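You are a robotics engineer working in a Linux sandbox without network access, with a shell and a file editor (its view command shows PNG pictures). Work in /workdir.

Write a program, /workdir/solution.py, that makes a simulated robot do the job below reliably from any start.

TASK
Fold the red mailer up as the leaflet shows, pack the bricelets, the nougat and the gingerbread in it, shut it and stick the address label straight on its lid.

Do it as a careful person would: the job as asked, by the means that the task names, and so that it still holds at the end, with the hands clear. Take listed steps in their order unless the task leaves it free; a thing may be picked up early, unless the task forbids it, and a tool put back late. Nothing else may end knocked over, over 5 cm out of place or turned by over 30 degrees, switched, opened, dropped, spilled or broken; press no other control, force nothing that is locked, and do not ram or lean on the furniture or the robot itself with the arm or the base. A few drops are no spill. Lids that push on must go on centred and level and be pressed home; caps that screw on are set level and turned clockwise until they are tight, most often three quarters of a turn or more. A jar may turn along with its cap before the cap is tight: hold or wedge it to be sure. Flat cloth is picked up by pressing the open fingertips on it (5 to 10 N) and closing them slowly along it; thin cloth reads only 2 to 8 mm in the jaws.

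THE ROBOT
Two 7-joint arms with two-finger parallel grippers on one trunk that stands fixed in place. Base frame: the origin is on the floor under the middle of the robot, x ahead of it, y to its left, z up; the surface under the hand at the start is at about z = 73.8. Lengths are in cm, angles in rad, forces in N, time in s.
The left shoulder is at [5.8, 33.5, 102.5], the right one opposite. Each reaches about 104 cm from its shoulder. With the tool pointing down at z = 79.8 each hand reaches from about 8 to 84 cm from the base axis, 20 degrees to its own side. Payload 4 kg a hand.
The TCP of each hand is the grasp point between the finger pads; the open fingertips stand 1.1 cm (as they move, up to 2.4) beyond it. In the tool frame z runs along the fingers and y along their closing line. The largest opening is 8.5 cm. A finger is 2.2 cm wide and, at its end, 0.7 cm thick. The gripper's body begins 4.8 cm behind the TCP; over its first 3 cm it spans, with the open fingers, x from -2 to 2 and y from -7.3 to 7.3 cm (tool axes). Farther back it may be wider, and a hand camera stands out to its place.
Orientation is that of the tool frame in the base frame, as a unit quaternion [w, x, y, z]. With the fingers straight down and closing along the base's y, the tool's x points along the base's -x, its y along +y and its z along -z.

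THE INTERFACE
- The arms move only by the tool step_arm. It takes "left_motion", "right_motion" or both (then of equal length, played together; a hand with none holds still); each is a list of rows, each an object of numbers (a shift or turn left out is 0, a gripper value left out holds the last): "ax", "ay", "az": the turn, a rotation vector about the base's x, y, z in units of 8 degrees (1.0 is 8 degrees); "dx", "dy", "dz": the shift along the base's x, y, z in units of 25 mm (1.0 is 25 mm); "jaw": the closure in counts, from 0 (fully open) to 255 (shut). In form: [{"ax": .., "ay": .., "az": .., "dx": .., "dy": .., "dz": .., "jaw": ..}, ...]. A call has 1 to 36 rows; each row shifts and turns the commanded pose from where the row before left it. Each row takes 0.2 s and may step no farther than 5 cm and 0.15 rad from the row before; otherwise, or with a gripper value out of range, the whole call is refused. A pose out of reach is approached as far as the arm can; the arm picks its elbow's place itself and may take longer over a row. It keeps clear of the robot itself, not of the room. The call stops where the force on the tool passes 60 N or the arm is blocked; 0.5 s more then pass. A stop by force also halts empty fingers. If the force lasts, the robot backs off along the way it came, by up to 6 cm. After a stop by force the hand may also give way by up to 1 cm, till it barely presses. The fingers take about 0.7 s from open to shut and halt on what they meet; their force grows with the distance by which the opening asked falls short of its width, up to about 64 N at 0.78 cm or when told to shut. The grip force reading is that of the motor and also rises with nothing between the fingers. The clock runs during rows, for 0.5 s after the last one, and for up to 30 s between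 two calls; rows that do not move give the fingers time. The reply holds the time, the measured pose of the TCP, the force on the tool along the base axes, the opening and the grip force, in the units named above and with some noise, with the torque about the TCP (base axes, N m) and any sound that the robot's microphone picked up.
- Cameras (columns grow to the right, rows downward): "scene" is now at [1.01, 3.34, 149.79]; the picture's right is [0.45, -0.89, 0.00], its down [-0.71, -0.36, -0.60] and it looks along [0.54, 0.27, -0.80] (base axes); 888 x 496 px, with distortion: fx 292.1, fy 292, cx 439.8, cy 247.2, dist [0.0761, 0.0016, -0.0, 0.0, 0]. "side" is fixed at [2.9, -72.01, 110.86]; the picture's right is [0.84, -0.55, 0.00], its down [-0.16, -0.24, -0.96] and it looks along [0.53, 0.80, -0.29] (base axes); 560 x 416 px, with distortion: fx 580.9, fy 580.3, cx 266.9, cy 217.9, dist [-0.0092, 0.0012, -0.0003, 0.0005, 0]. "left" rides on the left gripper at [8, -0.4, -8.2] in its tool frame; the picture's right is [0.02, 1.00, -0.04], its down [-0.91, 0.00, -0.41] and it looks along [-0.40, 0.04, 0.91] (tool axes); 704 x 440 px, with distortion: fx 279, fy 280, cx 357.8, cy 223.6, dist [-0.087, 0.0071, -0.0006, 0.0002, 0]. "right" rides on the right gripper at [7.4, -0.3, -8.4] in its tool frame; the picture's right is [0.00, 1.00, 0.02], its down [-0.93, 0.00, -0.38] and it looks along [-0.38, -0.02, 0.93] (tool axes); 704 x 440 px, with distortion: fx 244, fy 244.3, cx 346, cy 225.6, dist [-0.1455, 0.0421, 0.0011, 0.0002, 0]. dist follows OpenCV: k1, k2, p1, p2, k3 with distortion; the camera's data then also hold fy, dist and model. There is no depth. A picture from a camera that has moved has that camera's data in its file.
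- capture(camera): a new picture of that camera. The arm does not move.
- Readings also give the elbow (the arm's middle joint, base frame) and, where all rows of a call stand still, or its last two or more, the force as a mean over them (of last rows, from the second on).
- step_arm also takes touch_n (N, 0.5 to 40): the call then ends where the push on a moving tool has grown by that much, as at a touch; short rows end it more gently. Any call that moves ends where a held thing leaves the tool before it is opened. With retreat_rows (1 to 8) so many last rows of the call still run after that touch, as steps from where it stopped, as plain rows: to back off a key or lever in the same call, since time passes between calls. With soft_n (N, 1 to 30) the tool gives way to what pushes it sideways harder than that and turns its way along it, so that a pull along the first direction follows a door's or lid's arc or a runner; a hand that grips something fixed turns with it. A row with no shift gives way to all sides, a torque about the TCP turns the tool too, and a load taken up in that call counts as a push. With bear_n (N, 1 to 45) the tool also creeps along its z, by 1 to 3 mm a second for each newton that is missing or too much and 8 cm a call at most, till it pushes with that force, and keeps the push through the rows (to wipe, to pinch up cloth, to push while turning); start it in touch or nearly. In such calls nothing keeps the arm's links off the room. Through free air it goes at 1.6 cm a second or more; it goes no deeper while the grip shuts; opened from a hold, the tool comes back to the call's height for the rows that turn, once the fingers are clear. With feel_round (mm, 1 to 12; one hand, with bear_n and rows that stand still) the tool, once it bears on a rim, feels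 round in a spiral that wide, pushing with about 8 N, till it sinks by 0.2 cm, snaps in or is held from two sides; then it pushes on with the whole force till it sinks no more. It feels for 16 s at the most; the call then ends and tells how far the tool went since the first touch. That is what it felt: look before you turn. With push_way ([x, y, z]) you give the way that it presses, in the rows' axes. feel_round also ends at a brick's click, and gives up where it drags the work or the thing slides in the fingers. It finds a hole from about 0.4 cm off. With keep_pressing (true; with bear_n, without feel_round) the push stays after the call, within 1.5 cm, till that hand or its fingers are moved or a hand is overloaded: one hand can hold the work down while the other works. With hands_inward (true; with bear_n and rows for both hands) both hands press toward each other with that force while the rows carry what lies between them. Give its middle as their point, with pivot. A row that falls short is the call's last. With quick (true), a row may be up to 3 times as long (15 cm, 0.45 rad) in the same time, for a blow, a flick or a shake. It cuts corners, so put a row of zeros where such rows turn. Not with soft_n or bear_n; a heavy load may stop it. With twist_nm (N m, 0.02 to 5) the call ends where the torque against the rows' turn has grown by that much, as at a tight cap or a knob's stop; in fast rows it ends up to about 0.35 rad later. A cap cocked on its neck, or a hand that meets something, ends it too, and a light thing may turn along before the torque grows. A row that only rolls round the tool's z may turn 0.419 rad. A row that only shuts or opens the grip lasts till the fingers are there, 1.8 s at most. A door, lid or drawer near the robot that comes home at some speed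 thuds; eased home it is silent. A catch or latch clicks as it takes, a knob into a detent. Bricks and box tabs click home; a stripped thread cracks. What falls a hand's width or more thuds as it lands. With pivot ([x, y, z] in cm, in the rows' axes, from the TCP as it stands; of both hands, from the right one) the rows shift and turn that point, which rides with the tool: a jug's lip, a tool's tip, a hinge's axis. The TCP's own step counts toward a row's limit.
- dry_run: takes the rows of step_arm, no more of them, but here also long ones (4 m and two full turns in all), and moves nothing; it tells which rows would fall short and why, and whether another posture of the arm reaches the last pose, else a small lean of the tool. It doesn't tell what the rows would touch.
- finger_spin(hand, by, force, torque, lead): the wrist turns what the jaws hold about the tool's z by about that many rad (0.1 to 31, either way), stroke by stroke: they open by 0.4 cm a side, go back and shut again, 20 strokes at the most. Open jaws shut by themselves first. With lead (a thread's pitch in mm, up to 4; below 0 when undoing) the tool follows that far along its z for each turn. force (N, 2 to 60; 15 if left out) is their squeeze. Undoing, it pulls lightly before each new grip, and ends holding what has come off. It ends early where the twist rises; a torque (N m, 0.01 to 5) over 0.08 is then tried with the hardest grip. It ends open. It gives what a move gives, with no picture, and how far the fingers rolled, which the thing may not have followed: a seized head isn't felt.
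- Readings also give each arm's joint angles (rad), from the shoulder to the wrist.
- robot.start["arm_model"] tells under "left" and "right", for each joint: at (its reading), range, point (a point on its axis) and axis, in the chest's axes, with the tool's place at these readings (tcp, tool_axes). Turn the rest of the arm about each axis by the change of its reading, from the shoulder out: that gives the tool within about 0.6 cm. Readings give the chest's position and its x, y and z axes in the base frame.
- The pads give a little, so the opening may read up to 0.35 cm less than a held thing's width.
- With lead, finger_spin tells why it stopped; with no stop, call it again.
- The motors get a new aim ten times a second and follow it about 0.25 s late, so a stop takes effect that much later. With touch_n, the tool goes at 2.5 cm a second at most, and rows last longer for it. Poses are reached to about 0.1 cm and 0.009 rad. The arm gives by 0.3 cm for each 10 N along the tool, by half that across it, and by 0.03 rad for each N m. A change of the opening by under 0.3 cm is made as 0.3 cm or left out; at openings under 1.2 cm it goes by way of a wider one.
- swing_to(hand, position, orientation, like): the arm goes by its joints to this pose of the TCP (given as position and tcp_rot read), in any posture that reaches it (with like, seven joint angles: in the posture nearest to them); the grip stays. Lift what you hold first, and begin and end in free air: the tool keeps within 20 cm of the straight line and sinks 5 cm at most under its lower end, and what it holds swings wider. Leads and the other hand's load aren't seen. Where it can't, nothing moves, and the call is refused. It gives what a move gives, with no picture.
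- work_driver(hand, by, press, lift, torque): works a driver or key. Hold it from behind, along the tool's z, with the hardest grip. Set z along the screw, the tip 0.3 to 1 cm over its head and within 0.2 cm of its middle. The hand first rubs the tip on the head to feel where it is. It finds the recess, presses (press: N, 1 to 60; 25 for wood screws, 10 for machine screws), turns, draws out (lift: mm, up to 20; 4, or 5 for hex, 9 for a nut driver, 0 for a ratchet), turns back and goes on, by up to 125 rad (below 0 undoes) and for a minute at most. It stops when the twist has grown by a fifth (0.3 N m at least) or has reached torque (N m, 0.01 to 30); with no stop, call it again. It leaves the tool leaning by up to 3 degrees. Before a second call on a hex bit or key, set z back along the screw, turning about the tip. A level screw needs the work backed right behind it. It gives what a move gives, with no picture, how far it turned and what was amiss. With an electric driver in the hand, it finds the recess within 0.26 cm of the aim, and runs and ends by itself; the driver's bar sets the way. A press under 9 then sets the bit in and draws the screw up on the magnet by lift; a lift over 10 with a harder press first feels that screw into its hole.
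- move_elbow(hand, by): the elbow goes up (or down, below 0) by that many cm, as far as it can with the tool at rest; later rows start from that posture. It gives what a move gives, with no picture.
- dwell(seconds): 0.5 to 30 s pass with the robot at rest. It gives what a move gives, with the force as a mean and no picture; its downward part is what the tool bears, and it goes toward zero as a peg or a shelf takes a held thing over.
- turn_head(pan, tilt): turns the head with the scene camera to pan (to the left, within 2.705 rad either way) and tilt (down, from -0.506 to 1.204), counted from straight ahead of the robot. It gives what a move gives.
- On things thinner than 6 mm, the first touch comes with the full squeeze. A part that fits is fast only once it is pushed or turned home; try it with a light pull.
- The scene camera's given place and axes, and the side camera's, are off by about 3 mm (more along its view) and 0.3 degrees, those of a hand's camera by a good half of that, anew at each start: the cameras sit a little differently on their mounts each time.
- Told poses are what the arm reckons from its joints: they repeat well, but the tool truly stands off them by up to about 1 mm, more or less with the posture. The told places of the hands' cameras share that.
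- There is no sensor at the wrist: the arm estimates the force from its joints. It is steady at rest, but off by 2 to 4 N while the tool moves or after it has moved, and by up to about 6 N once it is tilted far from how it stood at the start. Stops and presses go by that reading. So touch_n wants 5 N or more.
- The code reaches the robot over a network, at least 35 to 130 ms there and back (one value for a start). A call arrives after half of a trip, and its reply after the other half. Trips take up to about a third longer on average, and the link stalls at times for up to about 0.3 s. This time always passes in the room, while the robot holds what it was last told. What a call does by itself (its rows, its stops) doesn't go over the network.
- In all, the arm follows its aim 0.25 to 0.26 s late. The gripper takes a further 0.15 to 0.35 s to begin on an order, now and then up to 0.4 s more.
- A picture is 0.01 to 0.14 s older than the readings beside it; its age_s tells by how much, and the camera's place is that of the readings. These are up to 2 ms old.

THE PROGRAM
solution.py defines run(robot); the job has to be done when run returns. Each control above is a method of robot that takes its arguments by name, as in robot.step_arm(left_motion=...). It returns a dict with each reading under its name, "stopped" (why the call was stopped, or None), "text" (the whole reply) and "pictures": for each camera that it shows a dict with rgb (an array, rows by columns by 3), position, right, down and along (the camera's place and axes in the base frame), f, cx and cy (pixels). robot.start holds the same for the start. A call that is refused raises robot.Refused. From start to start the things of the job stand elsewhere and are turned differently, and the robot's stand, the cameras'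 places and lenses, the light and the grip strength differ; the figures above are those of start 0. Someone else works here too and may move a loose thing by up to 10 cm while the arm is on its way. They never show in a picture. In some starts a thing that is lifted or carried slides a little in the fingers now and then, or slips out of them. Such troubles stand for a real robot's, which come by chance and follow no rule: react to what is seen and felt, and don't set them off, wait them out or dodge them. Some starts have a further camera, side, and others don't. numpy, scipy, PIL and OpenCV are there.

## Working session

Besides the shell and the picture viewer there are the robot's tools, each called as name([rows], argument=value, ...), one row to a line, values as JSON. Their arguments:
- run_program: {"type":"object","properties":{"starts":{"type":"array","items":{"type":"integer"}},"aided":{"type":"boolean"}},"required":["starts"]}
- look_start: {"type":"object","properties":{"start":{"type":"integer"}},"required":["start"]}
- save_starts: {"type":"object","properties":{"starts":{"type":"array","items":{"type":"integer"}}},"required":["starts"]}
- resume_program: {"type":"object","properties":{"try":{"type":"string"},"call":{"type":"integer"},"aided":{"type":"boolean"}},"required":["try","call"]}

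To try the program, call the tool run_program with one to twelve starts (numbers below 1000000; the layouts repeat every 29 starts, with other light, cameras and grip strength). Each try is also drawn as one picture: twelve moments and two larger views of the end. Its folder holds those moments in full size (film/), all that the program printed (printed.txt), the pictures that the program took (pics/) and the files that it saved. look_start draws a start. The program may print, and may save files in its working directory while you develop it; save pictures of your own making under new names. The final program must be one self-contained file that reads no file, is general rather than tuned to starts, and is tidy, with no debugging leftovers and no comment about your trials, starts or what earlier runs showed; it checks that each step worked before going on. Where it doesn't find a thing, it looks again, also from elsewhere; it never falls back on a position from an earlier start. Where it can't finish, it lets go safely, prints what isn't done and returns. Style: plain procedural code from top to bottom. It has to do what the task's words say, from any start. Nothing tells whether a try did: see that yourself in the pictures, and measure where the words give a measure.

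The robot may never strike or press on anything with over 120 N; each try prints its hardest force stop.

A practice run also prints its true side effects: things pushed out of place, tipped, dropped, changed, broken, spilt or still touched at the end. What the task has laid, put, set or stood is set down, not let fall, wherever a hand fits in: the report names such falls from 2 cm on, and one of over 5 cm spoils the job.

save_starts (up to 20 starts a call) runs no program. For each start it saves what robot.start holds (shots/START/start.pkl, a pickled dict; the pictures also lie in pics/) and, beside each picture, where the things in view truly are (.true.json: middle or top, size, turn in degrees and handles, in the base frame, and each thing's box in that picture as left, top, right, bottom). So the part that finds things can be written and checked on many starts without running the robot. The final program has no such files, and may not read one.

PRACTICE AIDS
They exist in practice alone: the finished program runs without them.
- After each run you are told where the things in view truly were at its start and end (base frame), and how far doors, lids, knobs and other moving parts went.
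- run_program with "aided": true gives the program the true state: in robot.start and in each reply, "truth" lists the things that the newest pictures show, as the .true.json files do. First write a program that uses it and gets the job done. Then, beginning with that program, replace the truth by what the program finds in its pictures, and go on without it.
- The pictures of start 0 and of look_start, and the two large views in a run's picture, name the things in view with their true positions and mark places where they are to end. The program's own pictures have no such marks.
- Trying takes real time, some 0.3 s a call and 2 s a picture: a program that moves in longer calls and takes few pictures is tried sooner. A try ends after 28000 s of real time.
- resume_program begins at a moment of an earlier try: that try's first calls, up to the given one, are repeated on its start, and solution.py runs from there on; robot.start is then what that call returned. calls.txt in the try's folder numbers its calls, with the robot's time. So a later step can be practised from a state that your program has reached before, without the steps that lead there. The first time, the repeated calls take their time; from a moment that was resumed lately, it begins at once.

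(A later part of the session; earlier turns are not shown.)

```bash
cd /workdir && for s in 0 1 4; do echo "== $s"; W=200 dev/lg 043 $s 7 'squeeze|^=(bri|nou|gin)|STEP|!' | head -40; done
```

```text
== 0
STEP 7 pack ('bricelets',) call 216 t 419.4  
=bricelets x=40.33 y=-37.84 z=75.36 length=12.4 width=5.01 yaw=-0.1 fit=1.00 | err (-0.3 0.1 0.8) -0.1 [12.5, 5.2, 1.7] t0
=bricelets x=40.41 y=-37.84 z=75.36 length=12.4 width=4.96 yaw=-0.2 fit=1.00 | err (-0.2 0.1 0.8) -0.2 [12.5, 5.2, 1.7] t0
#223 squeeze:776 R(42.1 -10.7 0.5) g5.27/0.1 F(1 1 0) | (-0.1 0.4 0.1) 0 lbe=90 lfe=90 liw=99 low=90 lwt=81 rfe=90
#224 squeeze:777 R(42.1 -10.7 0.5) g4.97/3.2 F(1 0 2) | (-0.1 0.4 0.1) 0 lbe=90 lfe=90 liw=99 low=90 lwt=81 rfe=90
STEP 8 pack ('nougat',) call 232 t 449.4  
=nougat x=42.03 y=-27.55 z=75.36 length=10.9 width=3.82 yaw=-0.9 fit=1.00 | err (-0.2 0.0 0.8) 0.1 [11.0, 3.8, 1.6] t0
=nougat x=42.23 y=-27.57 z=75.36 length=10.9 width=3.75 yaw=-0.9 fit=1.00 | err (0.0 0.0 0.8) 0.1 [11.0, 3.8, 1.6] t0
#239 squeeze:776 R(31.8 -9.5 0.4) g4.03/0.1 F(1 1 1) | (-0.1 0.1 0.1) 0 lwt=81 rbe=90 rfe=90 riw=98 row=90 rwt=81
#240 squeeze:777 R(31.8 -9.5 0.4) g3.76/1.2 F(1 0 1) | (-0.1 0.1 0.1) 0 lwt=81 rbe=90 rfe=90 riw=98 row=90 rwt=81
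#241 squeeze:776 R(31.8 -9.5 0.5) g4.03/0.0 F(1 0 0) | (-0.1 0.1 0.1) 0 lwt=81 rbe=90 rfe=90 riw=98 row=90 rwt=81
#242 squeeze:777 R(31.8 -9.5 0.4) g3.73/2.4 F(1 0 0) | (-0.1 0.1 0.1) 0 lwt=81 rbe=90 rfe=90 riw=98 row=90 rwt=81
STEP 9 pack ('gingerbread',) call 250 t 478.4  
=gingerbread x=63.03 y=-24.80 z=75.36 length=9.4 width=5.23 yaw=55.5 fit=1.00 | err (-0.2 -0.0 0.8) -0.5 [9.5, 5.2, 1.6] t0
=gingerbread x=63.17 y=-24.62 z=75.36 length=9.4 width=5.12 yaw=55.5 fit=1.00 | err (-0.0 0.2 0.8) -0.5 [9.5, 5.2, 1.6] t0
#257 squeeze:776 R(28.2 11.7 0.5) g5.56/0.1 F(2 -1 1) | (-0.1 0.3 0.1) 0 bw=88 lwt=81 rbe=90 rfe=90 riw=98 row=90 rwt=81
#258 squeeze:777 R(28.2 11.7 0.4) g5.20/1.9 F(1 -1 1) | (-0.1 0.3 0.1) 0 bw=88 lwt=81 rbe=90 rfe=90 riw=98 row=90 rwt=81
#259 squeeze:776 R(28.2 11.7 0.4) g5.47/0.0 F(2 -1 1) | (-0.1 0.3 0.1) 0 bw=88 lwt=81 rbe=90 rfe=90 riw=98 row=90 rwt=81
#260 squeeze:777 R(28.2 11.7 0.4) g5.17/3.1 F(2 -1 2) | (-0.1 0.3 0.1) 0 bw=88 lwt=81 rbe=90 rfe=90 riw=98 row=90 rwt=81
STEP 10 fold_wings () call 268 t 503.3  
STEP 11 fold_tuck () call 294 t 557.9  
STEP 12 shut_lid () call 310 t 595.8  
STEP 13 take_label () call 325 t 627.6  
STEP 14 lay_label () call 338 t 666.0  
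== 1
STEP 7 pack ('bricelets',) call 259 t 485.9  
=bricelets x=52.63 y=-45.45 z=75.60 length=12.4 width=5.03 yaw=49.7 fit=1.00 | err (-0.1 -0.0 0.6) -0.3 [12.5, 5.2, 1.7] t0
=bricelets x=52.65 y=-45.40 z=75.60 length=12.4 width=4.97 yaw=50.0 fit=1.00 | err (-0.1 0.0 0.6) -0.0 [12.5, 5.2, 1.7] t0
#266 squeeze:776 R(39.1 -2.0 0.5) g5.32/0.1 F(-1 0 -2) | (0.0 0.4 0.2) 1 lwt=84 rbe=90 rfe=90 riw=97 row=90 rwt=82
#267 squeeze:777 R(39.1 -2.0 0.4) g5.04/3.7 F(-1 0 0) | (0.0 0.4 0.2) 1 lwt=84 rbe=90 rfe=90 riw=97 row=90 rwt=82
STEP 8 pack ('nougat',) call 275 t 513.2  
=nougat x=65.95 y=-39.77 z=75.60 length=11.0 width=3.92 yaw=130.9 fit=1.00 | err (-0.1 -0.1 0.7) -0.1 [10.9, 3.8, 1.7] t0
=nougat x=66.14 y=-39.86 z=75.60 length=11.1 width=3.84 yaw=131.0 fit=1.00 | err (0.0 -0.2 0.7) -0.0 [10.9, 3.8, 1.7] t0
#282 squeeze:776 R(33.7 11.4 0.3) g4.16/0.1 F(0 -1 0) | (0.0 -0.0 0.2) 1 bw=88 rbe=90 rfe=90 riw=97 row=90 rwt=82
#283 squeeze:777 R(33.7 11.5 0.3) g3.88/0.0 F(0 -1 0) | (0.0 -0.0 0.2) 1 bw=88 rbe=90 rfe=90 riw=97 row=90 rwt=82
#284 squeeze:776 R(33.7 11.5 0.4) g4.16/0.1 F(0 -1 0) | (0.0 -0.0 0.2) 1 bw=88 rbe=90 rfe=90 riw=97 row=90 rwt=82
#285 squeeze:777 R(33.7 11.5 0.3) g3.80/0.3 F(0 -1 0) | (0.0 -0.0 0.2) 1 bw=88 rbe=90 rfe=90 riw=97 row=90 rwt=82
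#286 squeeze:776 R(33.7 11.5 0.4) g4.08/0.1 F(1 -2 0) | (0.0 -0.0 0.2) 1 bw=88 rbe=90 rfe=90 riw=97 row=90 rwt=82
#287 squeeze:777 R(33.7 11.5 0.3) g3.72/1.0 F(1 -2 0) | (0.0 -0.0 0.2) 1 bw=88 rbe=90 rfe=90 riw=97 row=90 rwt=82
#288 squeeze:776 R(33.7 11.5 0.4) g4.04/0.1 F(1 -2 0) | (0.0 -0.0 0.2) 1 bw=88 rbe=90 rfe=90 riw=97 row=90 rwt=82
#289 squeeze:777 R(33.7 11.5 0.4) g3.72/3.4 F(1 -2 0) | (0.0 -0.0 0.2) 1 bw=88 rbe=90 rfe=90 riw=97 row=90 rwt=82
STEP 9 pack ('gingerbread',) call 297 t 550.5  
=gingerbread x=73.62 y=-27.34 z=75.60 length=9.5 width=4.84 yaw=1.0 fit=1.00 | err (-0.1 -0.0 0.7) 0.0 [9.5, 5.2, 1.5] t0
=gingerbread x=73.90 y=-27.35 z=75.60 length=9.6 width=4.70 yaw=1.0 fit=1.00 | err (0.2 -0.0 0.7) -0.0 [9.5, 5.2, 1.5] t0
#304 squeeze:776 R(21.6 19.8 0.5) g5.12/0.1 F(0 -1 1) | (0.1 0.4 0.2) 0 bw=88 rbe=90 rfe=90 riw=97 row=90 rwt=82
#305 squeeze:777 R(21.6 19.8 0.4) g4.72/0.0 F(0 -1 0) | (0.1 0.4 0.2) 0 bw=88 rbe=90 rfe=90 riw=97 row=90 rwt=82
#306 squeeze:776 R(21.5 19.8 0.5) g5.04/0.0 F(0 -1 0) | (0.1 0.4 0.2) 0 bw=88 rbe=90 rfe=90 riw=97 row=90 rwt=82
#307 squeeze:777 R(21.6 19.8 0.4) g4.72/0.1 F(0 -1 0) | (0.1 0.4 0.2) 0 bw=88 rbe=90 rfe=90 riw=97 row=90 rwt=82
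#308 squeeze:776 R(21.5 19.8 0.5) g5.04/0.2 F(0 -1 0) | (0.1 0.4 0.2) 0 bw=88 rbe=90 rfe=90 riw=97 row=90 rwt=82
#309 squeeze:777 R(21.6 19.8 0.4) g4.67/1.1 F(0 -1 0) | (0.1 0.4 0.2) 0 bw=88 rbe=90 rfe=90 riw=97 row=90 rwt=82
#310 squeeze:776 R(21.6 19.8 0.5) g4.96/0.1 F(0 -1 0) | (0.1 0.4 0.2) 0 bw=88 rbe=90 rfe=90 riw=97 row=90 rwt=82
#311 squeeze:777 R(21.5 19.8 0.4) g4.64/3.3 F(0 -1 0) | (0.1 0.4 0.2) 0 bw=88 rbe=90 rfe=90 riw=97 row=90 rwt=82
=gingerbread x=73.73 y=-27.43 z=75.60 length=9.5 width=4.83 yaw=0.7 fit=1.00 | err (-0.1 -0.0 0.7) -0.3 [9.5, 5.2, 1.5] t0
=gingerbread x=74.02 y=-27.50 z=75.60 length=9.5 width=4.65 yaw=0.7 fit=1.00 | err (0.2 -0.1 0.7) -0.3 [9.5, 5.2, 1.5] t0
#321 squeeze:776 R(21.6 19.9 0.5) g5.12/0.1 F(-1 1 2) | (0.1 0.4 0.2) 0 bw=88 rbe=90 rfe=90 riw=97 row=90 rwt=82
#322 squeeze:777 R(21.6 19.9 0.4) g4.72/0.0 F(-1 1 2) | (0.1 0.4 0.2) 0 bw=88 rbe=90 rfe=90 riw=97 row=90 rwt=82
#323 squeeze:776 R(21.6 19.9 0.4) g5.04/0.0 F(-1 1 2) | (0.1 0.4 0.2) 0 bw=88 rbe=90 rfe=90 riw=97 row=90 rwt=82
#324 squeeze:777 R(21.6 19.9 0.4) g4.72/0.1 F(-1 1 2) | (0.1 0.4 0.2) 0 bw=88 rbe=90 rfe=90 riw=97 row=90 rwt=82
#325 squeeze:776 R(21.6 19.9 0.4) g5.04/0.1 F(-1 1 2) | (0.1 0.4 0.2) 0 bw=88 rbe=90 rfe=90 riw=97 row=90 rwt=82
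#326 squeeze:777 R(21.6 19.9 0.4) g4.67/1.2 F(-1 1 2) | (0.1 0.4 0.2) 0 bw=88 rbe=90 rfe=90 riw=97 row=90 rwt=82
#327 squeeze:776 R(21.6 19.9 0.4) g4.96/0.0 F(-1 1 2) | (0.1 0.4 0.2) 0 bw=88 rbe=90 rfe=90 riw=97 row=90 rwt=82
#328 squeeze:777 R(21.6 19.9 0.4) g4.67/3.0 F(-1 1 2) | (0.1 0.4 0.2) 0 bw=88 rbe=90 rfe=90 riw=97 row=90 rwt=82
!STOP stopped in row 1 (right hand): the force on the tool changed by as much as was asked; the commanded 
STEP 10 fold_wings () call 336 t 601.8  
STEP 11 fold_tuck () call 362 t 657.3  
== 4
STEP 7 pack ('bricelets',) call 213 t 424.3  
=bricelets x=29.88 y=-39.19 z=76.15 length=12.3 width=5.12 yaw=134.4 fit=1.00 | err (-0.2 0.1 0.7) 0.4 [12.5, 5.2, 1.7] t0
=bricelets x=29.93 y=-39.25 z=76.15 length=12.3 width=5.05 yaw=134.3 fit=1.00 | err (-0.2 0.1 0.7) 0.3 [12.5, 5.2, 1.7] t0
#220 squeeze:776 R(31.8 -22.4 0.4) g5.40/0.1 F(2 0 -1) | (0.0 0.4 0.1) 0 fw=90 lwt=82 rbe=90 rfe=90 riw=96 row=90 rwt=83
#221 squeeze:777 R(31.8 -22.4 0.4) g5.21/5.2 F(3 1 0) | (0.0 0.4 0.1) 0 fw=90 lwt=82 rbe=90 rfe=90 riw=96 row=90 rwt=83
!STOP stopped in row 2 (right hand): the held thing left the tool; the commanded pose is now the measured 
=bricelets x=29.79 y=-39.28 z=76.15 length=12.3 width=5.11 yaw=134.1 fit=1.00 | err (-0.1 0.1 0.7) 0.1 [12.5, 5.2, 1.7] t0
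=bricelets x=29.79 y=-39.33 z=76.15 length=12.3 width=5.05 yaw=134.0 fit=1.00 | err (-0.1 0.1 0.7) 0.0 [12.5, 5.2, 1.7] t0
#231 squeeze:776 R(31.9 -22.4 0.5) g5.43/0.0 F(2 1 0) | (0.0 0.4 0.1) 0 fw=90 lwt=82 rbe=90 rfe=90 riw=96 row=90 rwt=83
#232 squeeze:777 R(31.9 -22.4 0.4) g5.16/6.3 F(2 1 0) | (0.0 0.4 0.1) 0 fw=90 lwt=82 rbe=90 rfe=90 riw=96 row=90 rwt=83
!STOP stopped in row 2 (right hand): the force on the tool changed by as much as was asked; the commanded 
STEP 8 pack ('nougat',) call 240 t 469.7  
=nougat x=43.59 y=-46.99 z=76.15 length=12.0 width=4.18 yaw=95.7 fit=1.00 | err (0.2 0.0 0.8) -0.3 [12.3, 4.3, 1.6] t0
=nougat x=43.55 y=-46.77 z=76.15 length=12.0 width=4.11 yaw=95.7 fit=1.00 | err (0.2 0.2 0.8) -0.3 [12.3, 4.3, 1.6] t0
#247 squeeze:776 R(39.8 -8.7 0.5) g4.43/0.9 F(1 -1 -2) | (0.0 0.4 0.1) 0 lwt=82 rbe=90 rfe=90 riw=96 row=90 rwt=83
#248 squeeze:777 R(39.8 -8.7 0.4) g4.24/5.5 F(1 -2 -2) | (0.0 0.4 0.1) 0 lwt=82 rbe=90 rfe=90 riw=96 row=90 rwt=83
!STOP stopped in row 7 (right hand): the held thing left the tool; the commanded pose is now the measured 
=nougat x=47.00 y=-38.25 z=76.15 length=12.3 width=4.85 yaw=90.4 fit=0.73 | err (0.0 0.3 -0.0) -0.6 [12.3, 4.3, 1.6] t24
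=nougat x=47.12 y=-38.57 z=76.15 length=12.3 width=4.22 yaw=91.1 fit=0.96 | err (0.1 -0.1 -0.0) 0.1 [12.3, 4.3, 1.6] t24
=nougat x=47.17 y=-38.64 z=76.15 length=12.4 width=4.22 yaw=90.9 fit=0.88 | err (0.2 -0.1 -0.0) -0.1 [12.3, 4.3, 1.6] t24
!STOP stopped in row 1 (right hand): the force on the tool changed by as much as was asked; the commanded 
=nougat x=47.12 y=-38.56 z=76.15 length=12.4 width=4.23 yaw=91.1 fit=0.98 | err (0.1 -0.1 -0.0) 0.1 [12.3, 4.3, 1.6] t24
=nougat x=47.18 y=-38.69 z=76.15 length=12.5 width=4.23 yaw=90.9 fit=0.89 | err (0.2 -0.2 -0.0) -0.1 [12.3, 4.3, 1.6] t24
!STOP stopped in row 1 (right hand): the force on the tool changed by as much as was asked; the commanded 
=nougat x=47.19 y=-38.61 z=76.15 length=12.3 width=4.24 yaw=91.1 fit=0.98 | err (0.1 -0.1 -0.0) 0.1 [12.3, 4.3, 1.6] t24
=nougat x=47.21 y=-38.66 z=76.15 length=12.5 width=4.22 yaw=90.9 fit=0.89 | err (0.1 -0.2 -0.0) -0.1 [12.3, 4.3, 1.6] t24
!STOP stopped in row 1 (right hand): the force on the tool changed by as much as was asked; the commanded 
=nougat x=47.20 y=-38.57 z=76.15 length=12.4 width=4.23 yaw=91.4 fit=0.98 | err (0.1 -0.1 -0.0) 0.4 [12.3, 4.3, 1.6] t24
=nougat x=47.20 y=-38.67 z=76.15 length=12.5 width=4.22 yaw=91.0 fit=0.87 | err (0.1 -0.2 -0.0) -0.0 [12.3, 4.3, 1.6] t24
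!STOP stopped in row 1 (right hand): the force on the tool changed by as much as was asked; the commanded 
=nougat x=47.17 y=-38.59 z=76.15 length=12.3 width=4.22 yaw=91.3 fit=0.98 | err (0.1 -0.1 -0.0) 0.3 [12.3, 4.3, 1.6] t24
=nougat x=47.21 y=-38.67 z=76.15 length=12.5 width=4.24 yaw=91.0 fit=0.88 | err (0.1 -0.2 -0.0) 0.0 [12.3, 4.3, 1.6] t24
!STOP stopped in row 1 (right hand): the force on the tool changed by as much as was asked; the commanded 
```

```bash
cd /workdir && ls runs/044_start0; grep -v '^#' runs/044_start0/log.txt | cut -c1-220 | head -40; echo; grep -v '^#' runs/044_start1/log.txt | cut -c1-220 | head -30; cat runs/044_start0/printed.txt | cut -c1-400 | head -30
```

```text
calls.txt
film
film.png
joints.txt
log.txt
pics
printed.txt
solution.py
spheres.pkl
state0.pkl
state1.pkl
STEP 0 survey () call 0 t 0.0 [-0.325, 0.438, -0.815, 1.473, 0.319, 1.37, 2.634] [-0.283, 0.524, -0.927, 1.389, 0.414, 1.433, 2.508]
!STOP stopped in row 22 (left hand): the force on the tool changed by as much as was asked; the commanded 
=box x=41.64 y=10.29 yaw=-86.4 fit=0.99 | (-0.3 -0.3 -0.8) 0 t0 
=cal x=41.20 y=10.71 z=73.76 yaw=-86.5 fit=0.99 [41.3, 10.6, 73.9]
=edge x=25.58 y=9.75 z=73.76 yaw=-86.5 fit=0.87
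=label x=47.29 y=40.17 z=81.26 yaw=-64.2 length=10.0 width=7.48 fit=1.00 | err (0.1 0.0 -0.0) -0.2 [10.0, 9.1, 0.0] t0
=bricelets x=34.28 y=-21.88 z=75.36 length=12.4 width=5.38 yaw=107.2 fit=1.00 | err (-0.4 0.2 0.8) 0.2 [12.5, 5.2, 1.7] t0
=nougat x=46.10 y=-25.51 z=75.36 length=10.6 width=4.30 yaw=56.0 fit=1.00 | err (-0.7 0.4 0.8) -0.0 [11.0, 3.8, 1.6] t0
=gingerbread x=56.99 y=-20.88 z=75.36 length=9.5 width=5.95 yaw=56.1 fit=1.00 | err (-0.8 0.3 0.8) 0.1 [9.5, 5.2, 1.6] t0
STEP 1 make_room () call 25 t 38.6 [-0.66, 0.634, -1.325, 1.408, 0.613, 1.557, 2.527] [-0.578, 0.51, -1.065, 1.412, 0.44, 1.478, 2.663]
=bricelets x=34.50 y=-22.00 z=75.36 length=12.4 width=5.14 yaw=106.9 fit=1.00 | err (-0.2 0.1 0.8) -0.1 [12.5, 5.2, 1.7] t0
=bricelets x=34.51 y=-22.02 z=75.36 length=12.3 width=5.10 yaw=106.9 fit=1.00 | err (-0.2 0.1 0.8) -0.1 [12.5, 5.2, 1.7] t0
EXP bricelets A 5.06 6.28 5.11 1.6 1.2 
EXP bricelets B 5.02 5.40 5.11 3.5 1.3 
EXP bricelets M 5.02 5.69 4.97 5.4 1.6 
EXP bricelets S 5.02 5.33 5.33 0.1 0.9 
EXP bricelets A 4.90 6.12 4.97 2.4 1.2 
EXP bricelets B 4.87 5.24 4.97 3.9 1.3 
EXP bricelets M 4.87 5.53 4.84 5.4 1.6 
EXP bricelets S 4.87 5.11 5.11 0.1 0.8 
!TEXT heard: crack
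EXP bricelets A 4.75 5.99 4.72 5.5 1.5 CRACK
EXP bricelets B 4.75 5.11 4.84 1.3 1.3 
EXP bricelets M 4.71 5.33 4.81 3.0 1.4 
EXP bricelets S 4.71 4.97 4.97 0.0 0.9 
EXP bricelets A 4.59 5.76 4.68 4.9 1.0 
EXP bricelets B 4.59 4.97 4.68 5.8 1.3 
!STOP stopped in row 2 (right hand): the held thing left the tool; the commanded pose is now the measured 
EXP bricelets M 4.59 5.24 4.55 0.0 1.8 
EXP bricelets S 4.47 4.75 4.48 0.1 1.4 
EXP bricelets A 4.35 5.56 4.36 0.0 1.3 
EXP bricelets B 4.23 4.68 4.28 0.0 1.2 
EXP bricelets M 4.11 4.75 4.09 0.0 1.5 
EXP bricelets S 3.99 4.28 4.28 0.1 0.9 
EXP bricelets A 3.87 5.08 3.92 1.0 1.2 
EXP bricelets B 3.84 4.19 3.89 3.1 1.3 
EXP bricelets M 3.84 4.45 3.89 1.9 1.4 
EXP bricelets S 3.80 4.09 4.09 0.1 1.0 
EXP bricelets A 3.68 4.88 3.83 6.7 1.3 
EXP bricelets B 3.68 4.09 3.83 6.5 1.2 

STEP 0 survey () call 0 t 0.0 [0.021, 0.545, -0.614, 1.293, 0.305, 1.396, 2.522] [-0.517, 0.522, -1.175, 1.41, 0.478, 1.518, 2.508]
!STOP stopped in row 20 (left hand): the force on the tool changed by as much as was asked; the commanded 
=box x=50.62 y=2.13 yaw=-76.6 fit=0.99 | (0.5 0.2 -0.4) -0 t0 
=cal x=50.88 y=1.68 z=74.02 yaw=-76.8 fit=0.99 [50.9, 1.7, 74.2]
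=edge x=37.02 y=0.59 z=74.02 yaw=-85.5 fit=0.71
=label x=55.16 y=34.12 z=81.52 yaw=-114.2 length=10.0 width=7.36 fit=1.00 | err (-0.1 -0.2 -0.1) -0.2 [10.0, 9.1, 0.0] t0
=bricelets x=46.62 y=-37.50 z=75.62 length=12.4 width=5.18 yaw=49.5 fit=1.00 | err (0.0 0.3 0.6) 0.5 [12.5, 5.2, 1.7] t0
=nougat x=56.06 y=-29.75 z=75.62 length=11.4 width=3.94 yaw=131.1 fit=0.98 | err (-0.6 0.6 0.7) 0.1 [10.9, 3.8, 1.7] t0
=gingerbread x=69.64 y=-25.30 z=75.62 length=10.2 width=5.37 yaw=0.7 fit=1.00 | err (-1.0 0.5 0.7) -0.3 [9.5, 5.2, 1.5] t0
STEP 1 make_room () call 25 t 39.3 [-0.628, 0.565, -1.196, 1.412, 0.524, 1.511, 2.601] [-0.597, 0.531, -1.121, 1.415, 0.482, 1.489, 2.634]
=bricelets x=46.55 y=-37.89 z=75.62 length=12.4 width=5.13 yaw=49.3 fit=1.00 | err (-0.1 -0.1 0.6) 0.3 [12.5, 5.2, 1.7] t0
=bricelets x=46.64 y=-37.84 z=75.62 length=12.3 width=5.08 yaw=49.5 fit=1.00 | err (0.0 -0.0 0.6) 0.5 [12.5, 5.2, 1.7] t0
EXP bricelets A 5.05 6.24 5.16 3.8 1.2 
EXP bricelets B 5.05 5.45 5.12 4.5 1.3 
EXP bricelets M 5.05 5.72 5.12 4.2 1.2 
EXP bricelets S 5.05 5.32 5.32 0.0 0.8 
EXP bricelets A 4.93 6.12 5.12 6.9 1.2 
EXP bricelets B 4.93 5.40 5.12 5.6 1.0 
EXP bricelets M 4.93 5.60 5.12 7.9 1.2 
EXP bricelets S 4.95 5.28 5.12 5.6 1.3 
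EXP bricelets A 4.95 6.20 5.12 4.9 1.2 
EXP bricelets B 4.95 5.40 5.12 4.4 1.2 
EXP bricelets M 4.95 5.60 5.12 7.6 1.2 
EXP bricelets S 4.97 5.28 5.12 5.4 1.4 
EXP bricelets A 4.97 6.20 5.12 4.6 1.2 
EXP bricelets B 4.97 5.40 5.12 5.1 1.2 
EXP bricelets M 4.97 5.60 5.12 4.2 1.4 
EXP bricelets S 4.97 5.20 5.20 0.1 0.9 
EXP bricelets A 4.85 6.00 5.08 10.1 1.3 
EXP bricelets B 4.87 5.36 5.08 9.4 1.4 
The mailer is folded, packed, shut and labelled.
```

```bash
cd /workdir && for s in 0 1 3 4 11; do echo "== $s"; W=150 dev/lg 043 $s 5 'roll_in|heard' | grep -v ' g[3-8]\.[0-9]*/0\.[0-3]' | sed -E 's/ (lbe|lfe|rbe|rfe)=[-0-9]+//g' | head -24; done
```

```text
== 0
#157 roll_in:1084 L(-7.5 -1.5 6.5) g6.80/0.4 F(-1 2 3) | (-0.0 -0.1 0.1) 1 bw=82 fw=90 liw=24 low=90 lwt=62
#158 roll_in:1085 L(-7.5 -1.4 4.5) g3.83/1.1 F(-2 0 3) | (-0.0 -0.1 0.1) 1 bw=84 fw=90 liw=39 low=90 lwt=91
#159 roll_in:1087 L(-8.7 -1.5 4.3) g1.40/2.8 F(1 0 1) | (-0.0 -0.1 0.1) 1 bw=86 fw=90 liw=66 low=90 lwt=100
#160 roll_in:1088 L(-9.1 -1.5 4.4) g0.68/48.1 F(0 -1 3) | (-0.0 -0.2 0.1) 1 bw=86 fw=90 liw=103 low=90 lwt=78
#161 roll_in:1089 L(-9.1 -1.5 4.4) g0.65/63.4 F(1 0 4) R(4.9 -6.0 4.3) g0.20/57.4 F(2 1 4) | (-0.0 -0.2 0.1) 0 bw=86 fw=90 liw=103 low=9
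#202 roll_in:1084 R(7.5 -1.5 6.5) g6.84/0.9 F(-1 1 2) | (-0.2 0.2 0.1) 0 fw=90 liw=99 low=90 lwt=81 riw=13 row=90 rwt=72
#203 roll_in:1085 R(7.5 -1.5 4.5) g3.92/0.5 F(-1 1 3) | (-0.2 0.2 0.1) 0 fw=90 liw=99 low=90 lwt=81 riw=29 row=90 rwt=102
#204 roll_in:1087 R(8.7 -1.5 4.3) g1.40/1.0 F(-4 0 0) | (-0.1 0.2 0.1) 0 fw=90 liw=99 low=90 lwt=81 riw=65 row=90 rwt=100
#205 roll_in:1088 R(9.1 -1.4 4.4) g0.65/64.0 F(-3 0 1) | (-0.1 0.2 0.1) 0 fw=89 liw=99 low=90 lwt=81 riw=107 row=90 rwt=74
#206 roll_in:1089 L(-5.1 -5.7 4.4) g0.20/57.5 F(1 1 1) R(9.0 -1.5 4.4) g0.65/63.5 F(-3 -1 2) | (-0.1 0.2 0.1) 0 fw=90 liw=99 low=90 lwt=81 rbe=
== 1
#197 roll_in:1085 L(-7.5 -1.5 4.5) g4.04/0.6 F(2 -1 2) | (-0.0 -0.2 0.2) 1 bw=86 fw=90 liw=25 low=90 lwt=104
#198 roll_in:1087 L(-8.8 -1.5 4.3) g1.44/14.6 F(2 -1 3) | (-0.0 -0.2 0.2) 1 bw=86 fw=90 liw=64 low=90 lwt=101
#199 roll_in:1088 L(-8.9 -1.5 4.4) g1.32/33.5 F(5 -1 1) | (-0.1 -0.2 0.3) 1 bw=86 fw=90 liw=74 low=89 lwt=93
#200 roll_in:1089 L(-8.9 -1.5 4.4) g1.32/33.8 F(5 -1 1) R(4.9 -6.1 4.4) g0.20/38.3 F(-2 -1 7) | (-0.1 -0.2 0.3) 1 bw=86 fw=90 liw=75 low
#202 roll_in:1087 L(-8.7 -1.5 3.6) g1.48/4.0 F(2 0 -1) | (0.1 -0.2 0.2) 1 bw=86 fw=90 liw=74 low=89 lwt=94
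#203 roll_in:1088 L(-9.2 -1.5 3.6) g0.68/27.2 F(2 0 1) | (-0.1 -0.2 0.2) 1 bw=86 fw=89 liw=103 low=90 lwt=77
#204 roll_in:1089 L(-9.2 -1.5 3.6) g0.68/27.4 F(1 0 0) R(4.9 -6.1 4.4) g0.20/38.3 F(-2 1 6) | (-0.1 -0.2 0.2) 1 bw=86 fw=90 liw=103 low=
#246 roll_in:1085 R(7.5 -1.5 4.5) g3.96/0.9 F(-1 -3 1) | (-0.3 0.0 0.2) -3 fw=90 liw=95 low=90 lwt=84 riw=28 row=90 rwt=103
#247 roll_in:1087 R(8.6 -1.5 4.3) g1.52/4.3 F(-6 0 -1) | (-0.1 0.1 0.3) -3 fw=90 liw=95 low=90 lwt=84 riw=66 row=90 rwt=100
#248 roll_in:1088 R(9.0 -1.5 4.4) g0.72/27.3 F(-5 -1 -1) | (-0.1 0.1 0.4) -2 t2 fw=91 liw=95 low=90 lwt=84 riw=107 row=90 rwt=73
#249 roll_in:1089 L(-5.5 -5.6 4.4) g0.20/39.0 F(4 -3 3) R(9.0 -1.5 4.4) g0.68/27.5 F(-5 -1 -1) | (-0.1 0.1 0.4) -2 t2 fw=91 liw=95 low=90 lwt=8
== 3
#140 roll_in:1087 L(-8.7 -1.5 4.3) g1.40/2.5 F(3 0 0) | (-0.0 0.1 0.1) 0 bw=86 fw=90 liw=64 low=90 lwt=101
#141 roll_in:1088 L(-9.0 -1.5 4.4) g1.24/68.3 F(3 -1 -1) | (-0.1 0.1 0.2) 0 bw=86 fw=90 liw=77 low=89 lwt=91
#142 roll_in:1089 L(-9.0 -1.5 4.4) g1.24/67.1 F(3 -1 -1) R(4.8 -5.7 4.5) g0.20/84.7 F(0 1 6) | (-0.1 0.1 0.2) 0 bw=86 fw=90 liw=78 low=8
#143 roll_in:1091 L(-9.2 -1.5 4.3) g3.01/0.6 F(2 0 1) | (-0.1 0.2 0.2) 0 bw=86 fw=90 liw=66 low=89 lwt=91
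#144 roll_in:1087 L(-8.8 -1.5 3.5) g1.44/1.9 F(5 0 0) | (-0.0 0.2 0.1) 0 bw=86 fw=90 liw=77 low=89 lwt=92
#145 roll_in:1088 L(-9.2 -1.5 3.6) g0.88/52.4 F(2 0 0) | (-0.1 0.2 0.2) 0 bw=86 fw=90 liw=102 low=90 lwt=75
#146 roll_in:1089 L(-9.2 -1.5 3.6) g0.85/60.1 F(2 1 0) R(4.8 -5.7 4.5) g0.20/85.2 F(-3 2 6) | (-0.1 0.2 0.2) 0 bw=86 fw=90 liw=102 low=9
== 4
#147 roll_in:1085 R(7.5 -1.5 4.5) g4.21/0.8 F(-1 0 0) | (-0.0 0.0 0.1) 0 bw=86 fw=90 riw=28 row=90 rwt=101
#148 roll_in:1087 R(8.7 -1.6 4.3) g1.43/1.1 F(0 0 -2) | (0.1 -0.1 0.1) -1 bw=86 fw=90 riw=64 row=90 rwt=101
#149 roll_in:1088 R(8.9 -1.4 4.4) g1.27/57.4 F(-5 -1 -1) | (0.2 0.0 0.2) 0 bw=86 fw=90 riw=75 row=89 rwt=93
#150 roll_in:1089 L(-5.1 -5.9 4.5) g0.19/50.8 F(2 0 5) R(8.9 -1.4 4.4) g1.27/56.9 F(-5 -1 -1) | (0.2 0.0 0.2) 0 bw=86 fw=90 riw=76 row=8
#151 roll_in:1091 R(9.2 -1.5 4.3) g2.97/0.0 F(2 1 -1) | (0.2 0.0 0.2) 0 bw=86 fw=90 riw=80 row=89 rwt=89
#152 roll_in:1087 R(8.7 -1.5 3.6) g1.49/2.9 F(0 0 -1) | (0.1 0.0 0.1) 0 bw=86 fw=90 riw=74 row=89 rwt=94
#153 roll_in:1088 R(9.2 -1.4 3.6) g0.65/35.0 F(1 1 0) | (0.2 0.0 0.1) 0 bw=86 fw=89 riw=103 row=90 rwt=78
#154 roll_in:1089 L(-5.0 -5.9 4.5) g0.19/50.2 F(4 -1 4) R(9.2 -1.5 3.6) g0.65/34.7 F(1 1 2) | (0.2 0.0 0.1) 0 bw=86 fw=90 riw=103 row=90
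#197 roll_in:1087 L(-8.7 -1.5 4.3) g1.43/1.3 F(3 1 0) | (0.0 0.1 0.1) 1 fw=90 liw=62 low=90 lwt=102 riw=96 row=90 rwt=83
#198 roll_in:1088 L(-9.0 -1.6 4.4) g1.32/56.3 F(5 0 0) | (-0.2 0.1 0.2) 1 fw=90 liw=72 low=89 lwt=95 riw=96 row=90 rwt=83
#199 roll_in:1089 L(-9.0 -1.5 4.4) g1.27/56.4 F(5 1 0) R(5.1 -5.6 4.3) g0.19/50.5 F(-2 1 3) | (-0.2 0.1 0.2) 1 fw=90 liw=73 low=89 lwt=9
#201 roll_in:1087 L(-8.7 -1.5 3.6) g1.49/5.3 F(2 -1 0) | (0.0 0.1 0.1) 1 fw=90 liw=73 low=89 lwt=94 riw=96 row=90 rwt=83
#202 roll_in:1088 L(-9.2 -1.5 3.7) g0.65/42.8 F(4 0 0) | (-0.1 0.2 0.1) 1 fw=90 liw=107 low=90 lwt=73 riw=96 row=90 rwt=83
#203 roll_in:1089 L(-9.1 -1.5 3.7) g0.65/56.7 F(3 0 0) R(5.1 -5.6 4.3) g0.19/50.4 F(-2 0 1) | (-0.1 0.2 0.1) 1 fw=90 liw=107 low=90 lwt=
== 11
#133 roll_in:1084 R(7.5 -1.6 6.5) g6.80/0.6 F(0 0 1) | (-0.0 0.1 0.1) -1 bw=88 fw=89 riw=13 row=90 rwt=73
#134 roll_in:1085 R(7.6 -1.5 4.5) g3.76/0.9 F(0 1 1) | (-0.0 0.1 0.1) -1 bw=88 fw=89 riw=30 row=89 rwt=101
#135 roll_in:1087 R(8.7 -1.5 4.2) g1.40/1.3 F(-2 0 0) | (-0.0 0.1 0.1) -1 bw=88 fw=89 riw=64 row=90 rwt=101
#136 roll_in:1088 R(8.9 -1.6 4.4) g1.36/40.5 F(-5 -1 0) | (0.2 0.1 0.2) -1 bw=88 fw=89 riw=70 row=89 rwt=96
#137 roll_in:1089 L(-4.9 -5.7 4.4) g0.20/43.8 F(3 1 2) R(8.9 -1.6 4.4) g1.32/40.4 F(-5 0 0) | (0.2 0.1 0.2) -1 bw=88 fw=89 riw=71 row=89
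#139 roll_in:1087 R(8.7 -1.5 3.6) g1.56/5.4 F(-3 1 -1) | (-0.0 0.1 0.1) -1 bw=88 fw=89 riw=67 row=90 rwt=99
#140 roll_in:1088 R(9.3 -1.5 3.8) g0.64/35.8 F(-1 0 3) | (0.2 0.1 0.1) -1 bw=88 fw=89 riw=104 row=90 rwt=76
#141 roll_in:1089 L(-4.9 -5.7 4.4) g0.20/43.5 F(3 3 2) R(9.2 -1.5 3.8) g0.64/36.1 F(-1 0 4) | (0.2 0.1 0.1) -1 bw=88 fw=89 riw=104 row=9
#183 roll_in:1085 L(-7.5 -1.5 4.5) g3.96/1.0 F(3 2 1) | (0.4 0.3 0.1) 1 fw=90 liw=28 low=89 lwt=101 riw=96 row=90 rwt=83
#184 roll_in:1087 L(-8.7 -1.5 4.3) g1.44/1.9 F(5 1 0) | (0.3 0.3 0.1) 1 fw=90 liw=64 low=90 lwt=101 riw=96 row=90 rwt=83
#185 roll_in:1088 L(-8.9 -1.5 4.4) g1.36/49.7 F(7 1 0) | (0.1 0.3 0.2) 1 fw=90 liw=68 low=90 lwt=98 riw=96 row=90 rwt=83
#186 roll_in:1089 L(-8.9 -1.5 4.4) g1.32/49.6 F(7 2 1) R(5.2 -5.6 4.3) g0.20/43.7 F(-5 0 3) | (0.1 0.3 0.2) 1 fw=90 liw=70 low=90 lwt=97
#188 roll_in:1087 L(-8.6 -1.6 3.6) g1.52/4.4 F(5 3 0) | (0.3 0.3 0.1) 1 fw=90 liw=68 low=90 lwt=98 riw=96 row=90 rwt=83
#189 roll_in:1088 L(-8.8 -1.5 3.7) g1.36/32.6 F(7 3 1) | (0.2 0.3 0.2) 1 fw=90 liw=78 low=89 lwt=90 riw=96 row=90 rwt=83
#190 roll_in:1089 L(-8.8 -1.6 3.7) g1.36/31.3 F(7 3 1) R(5.3 -5.5 4.3) g0.20/43.7 F(-4 0 3) | (0.2 0.3 0.2) 1 fw=90 liw=80 low=89 lwt=89
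```

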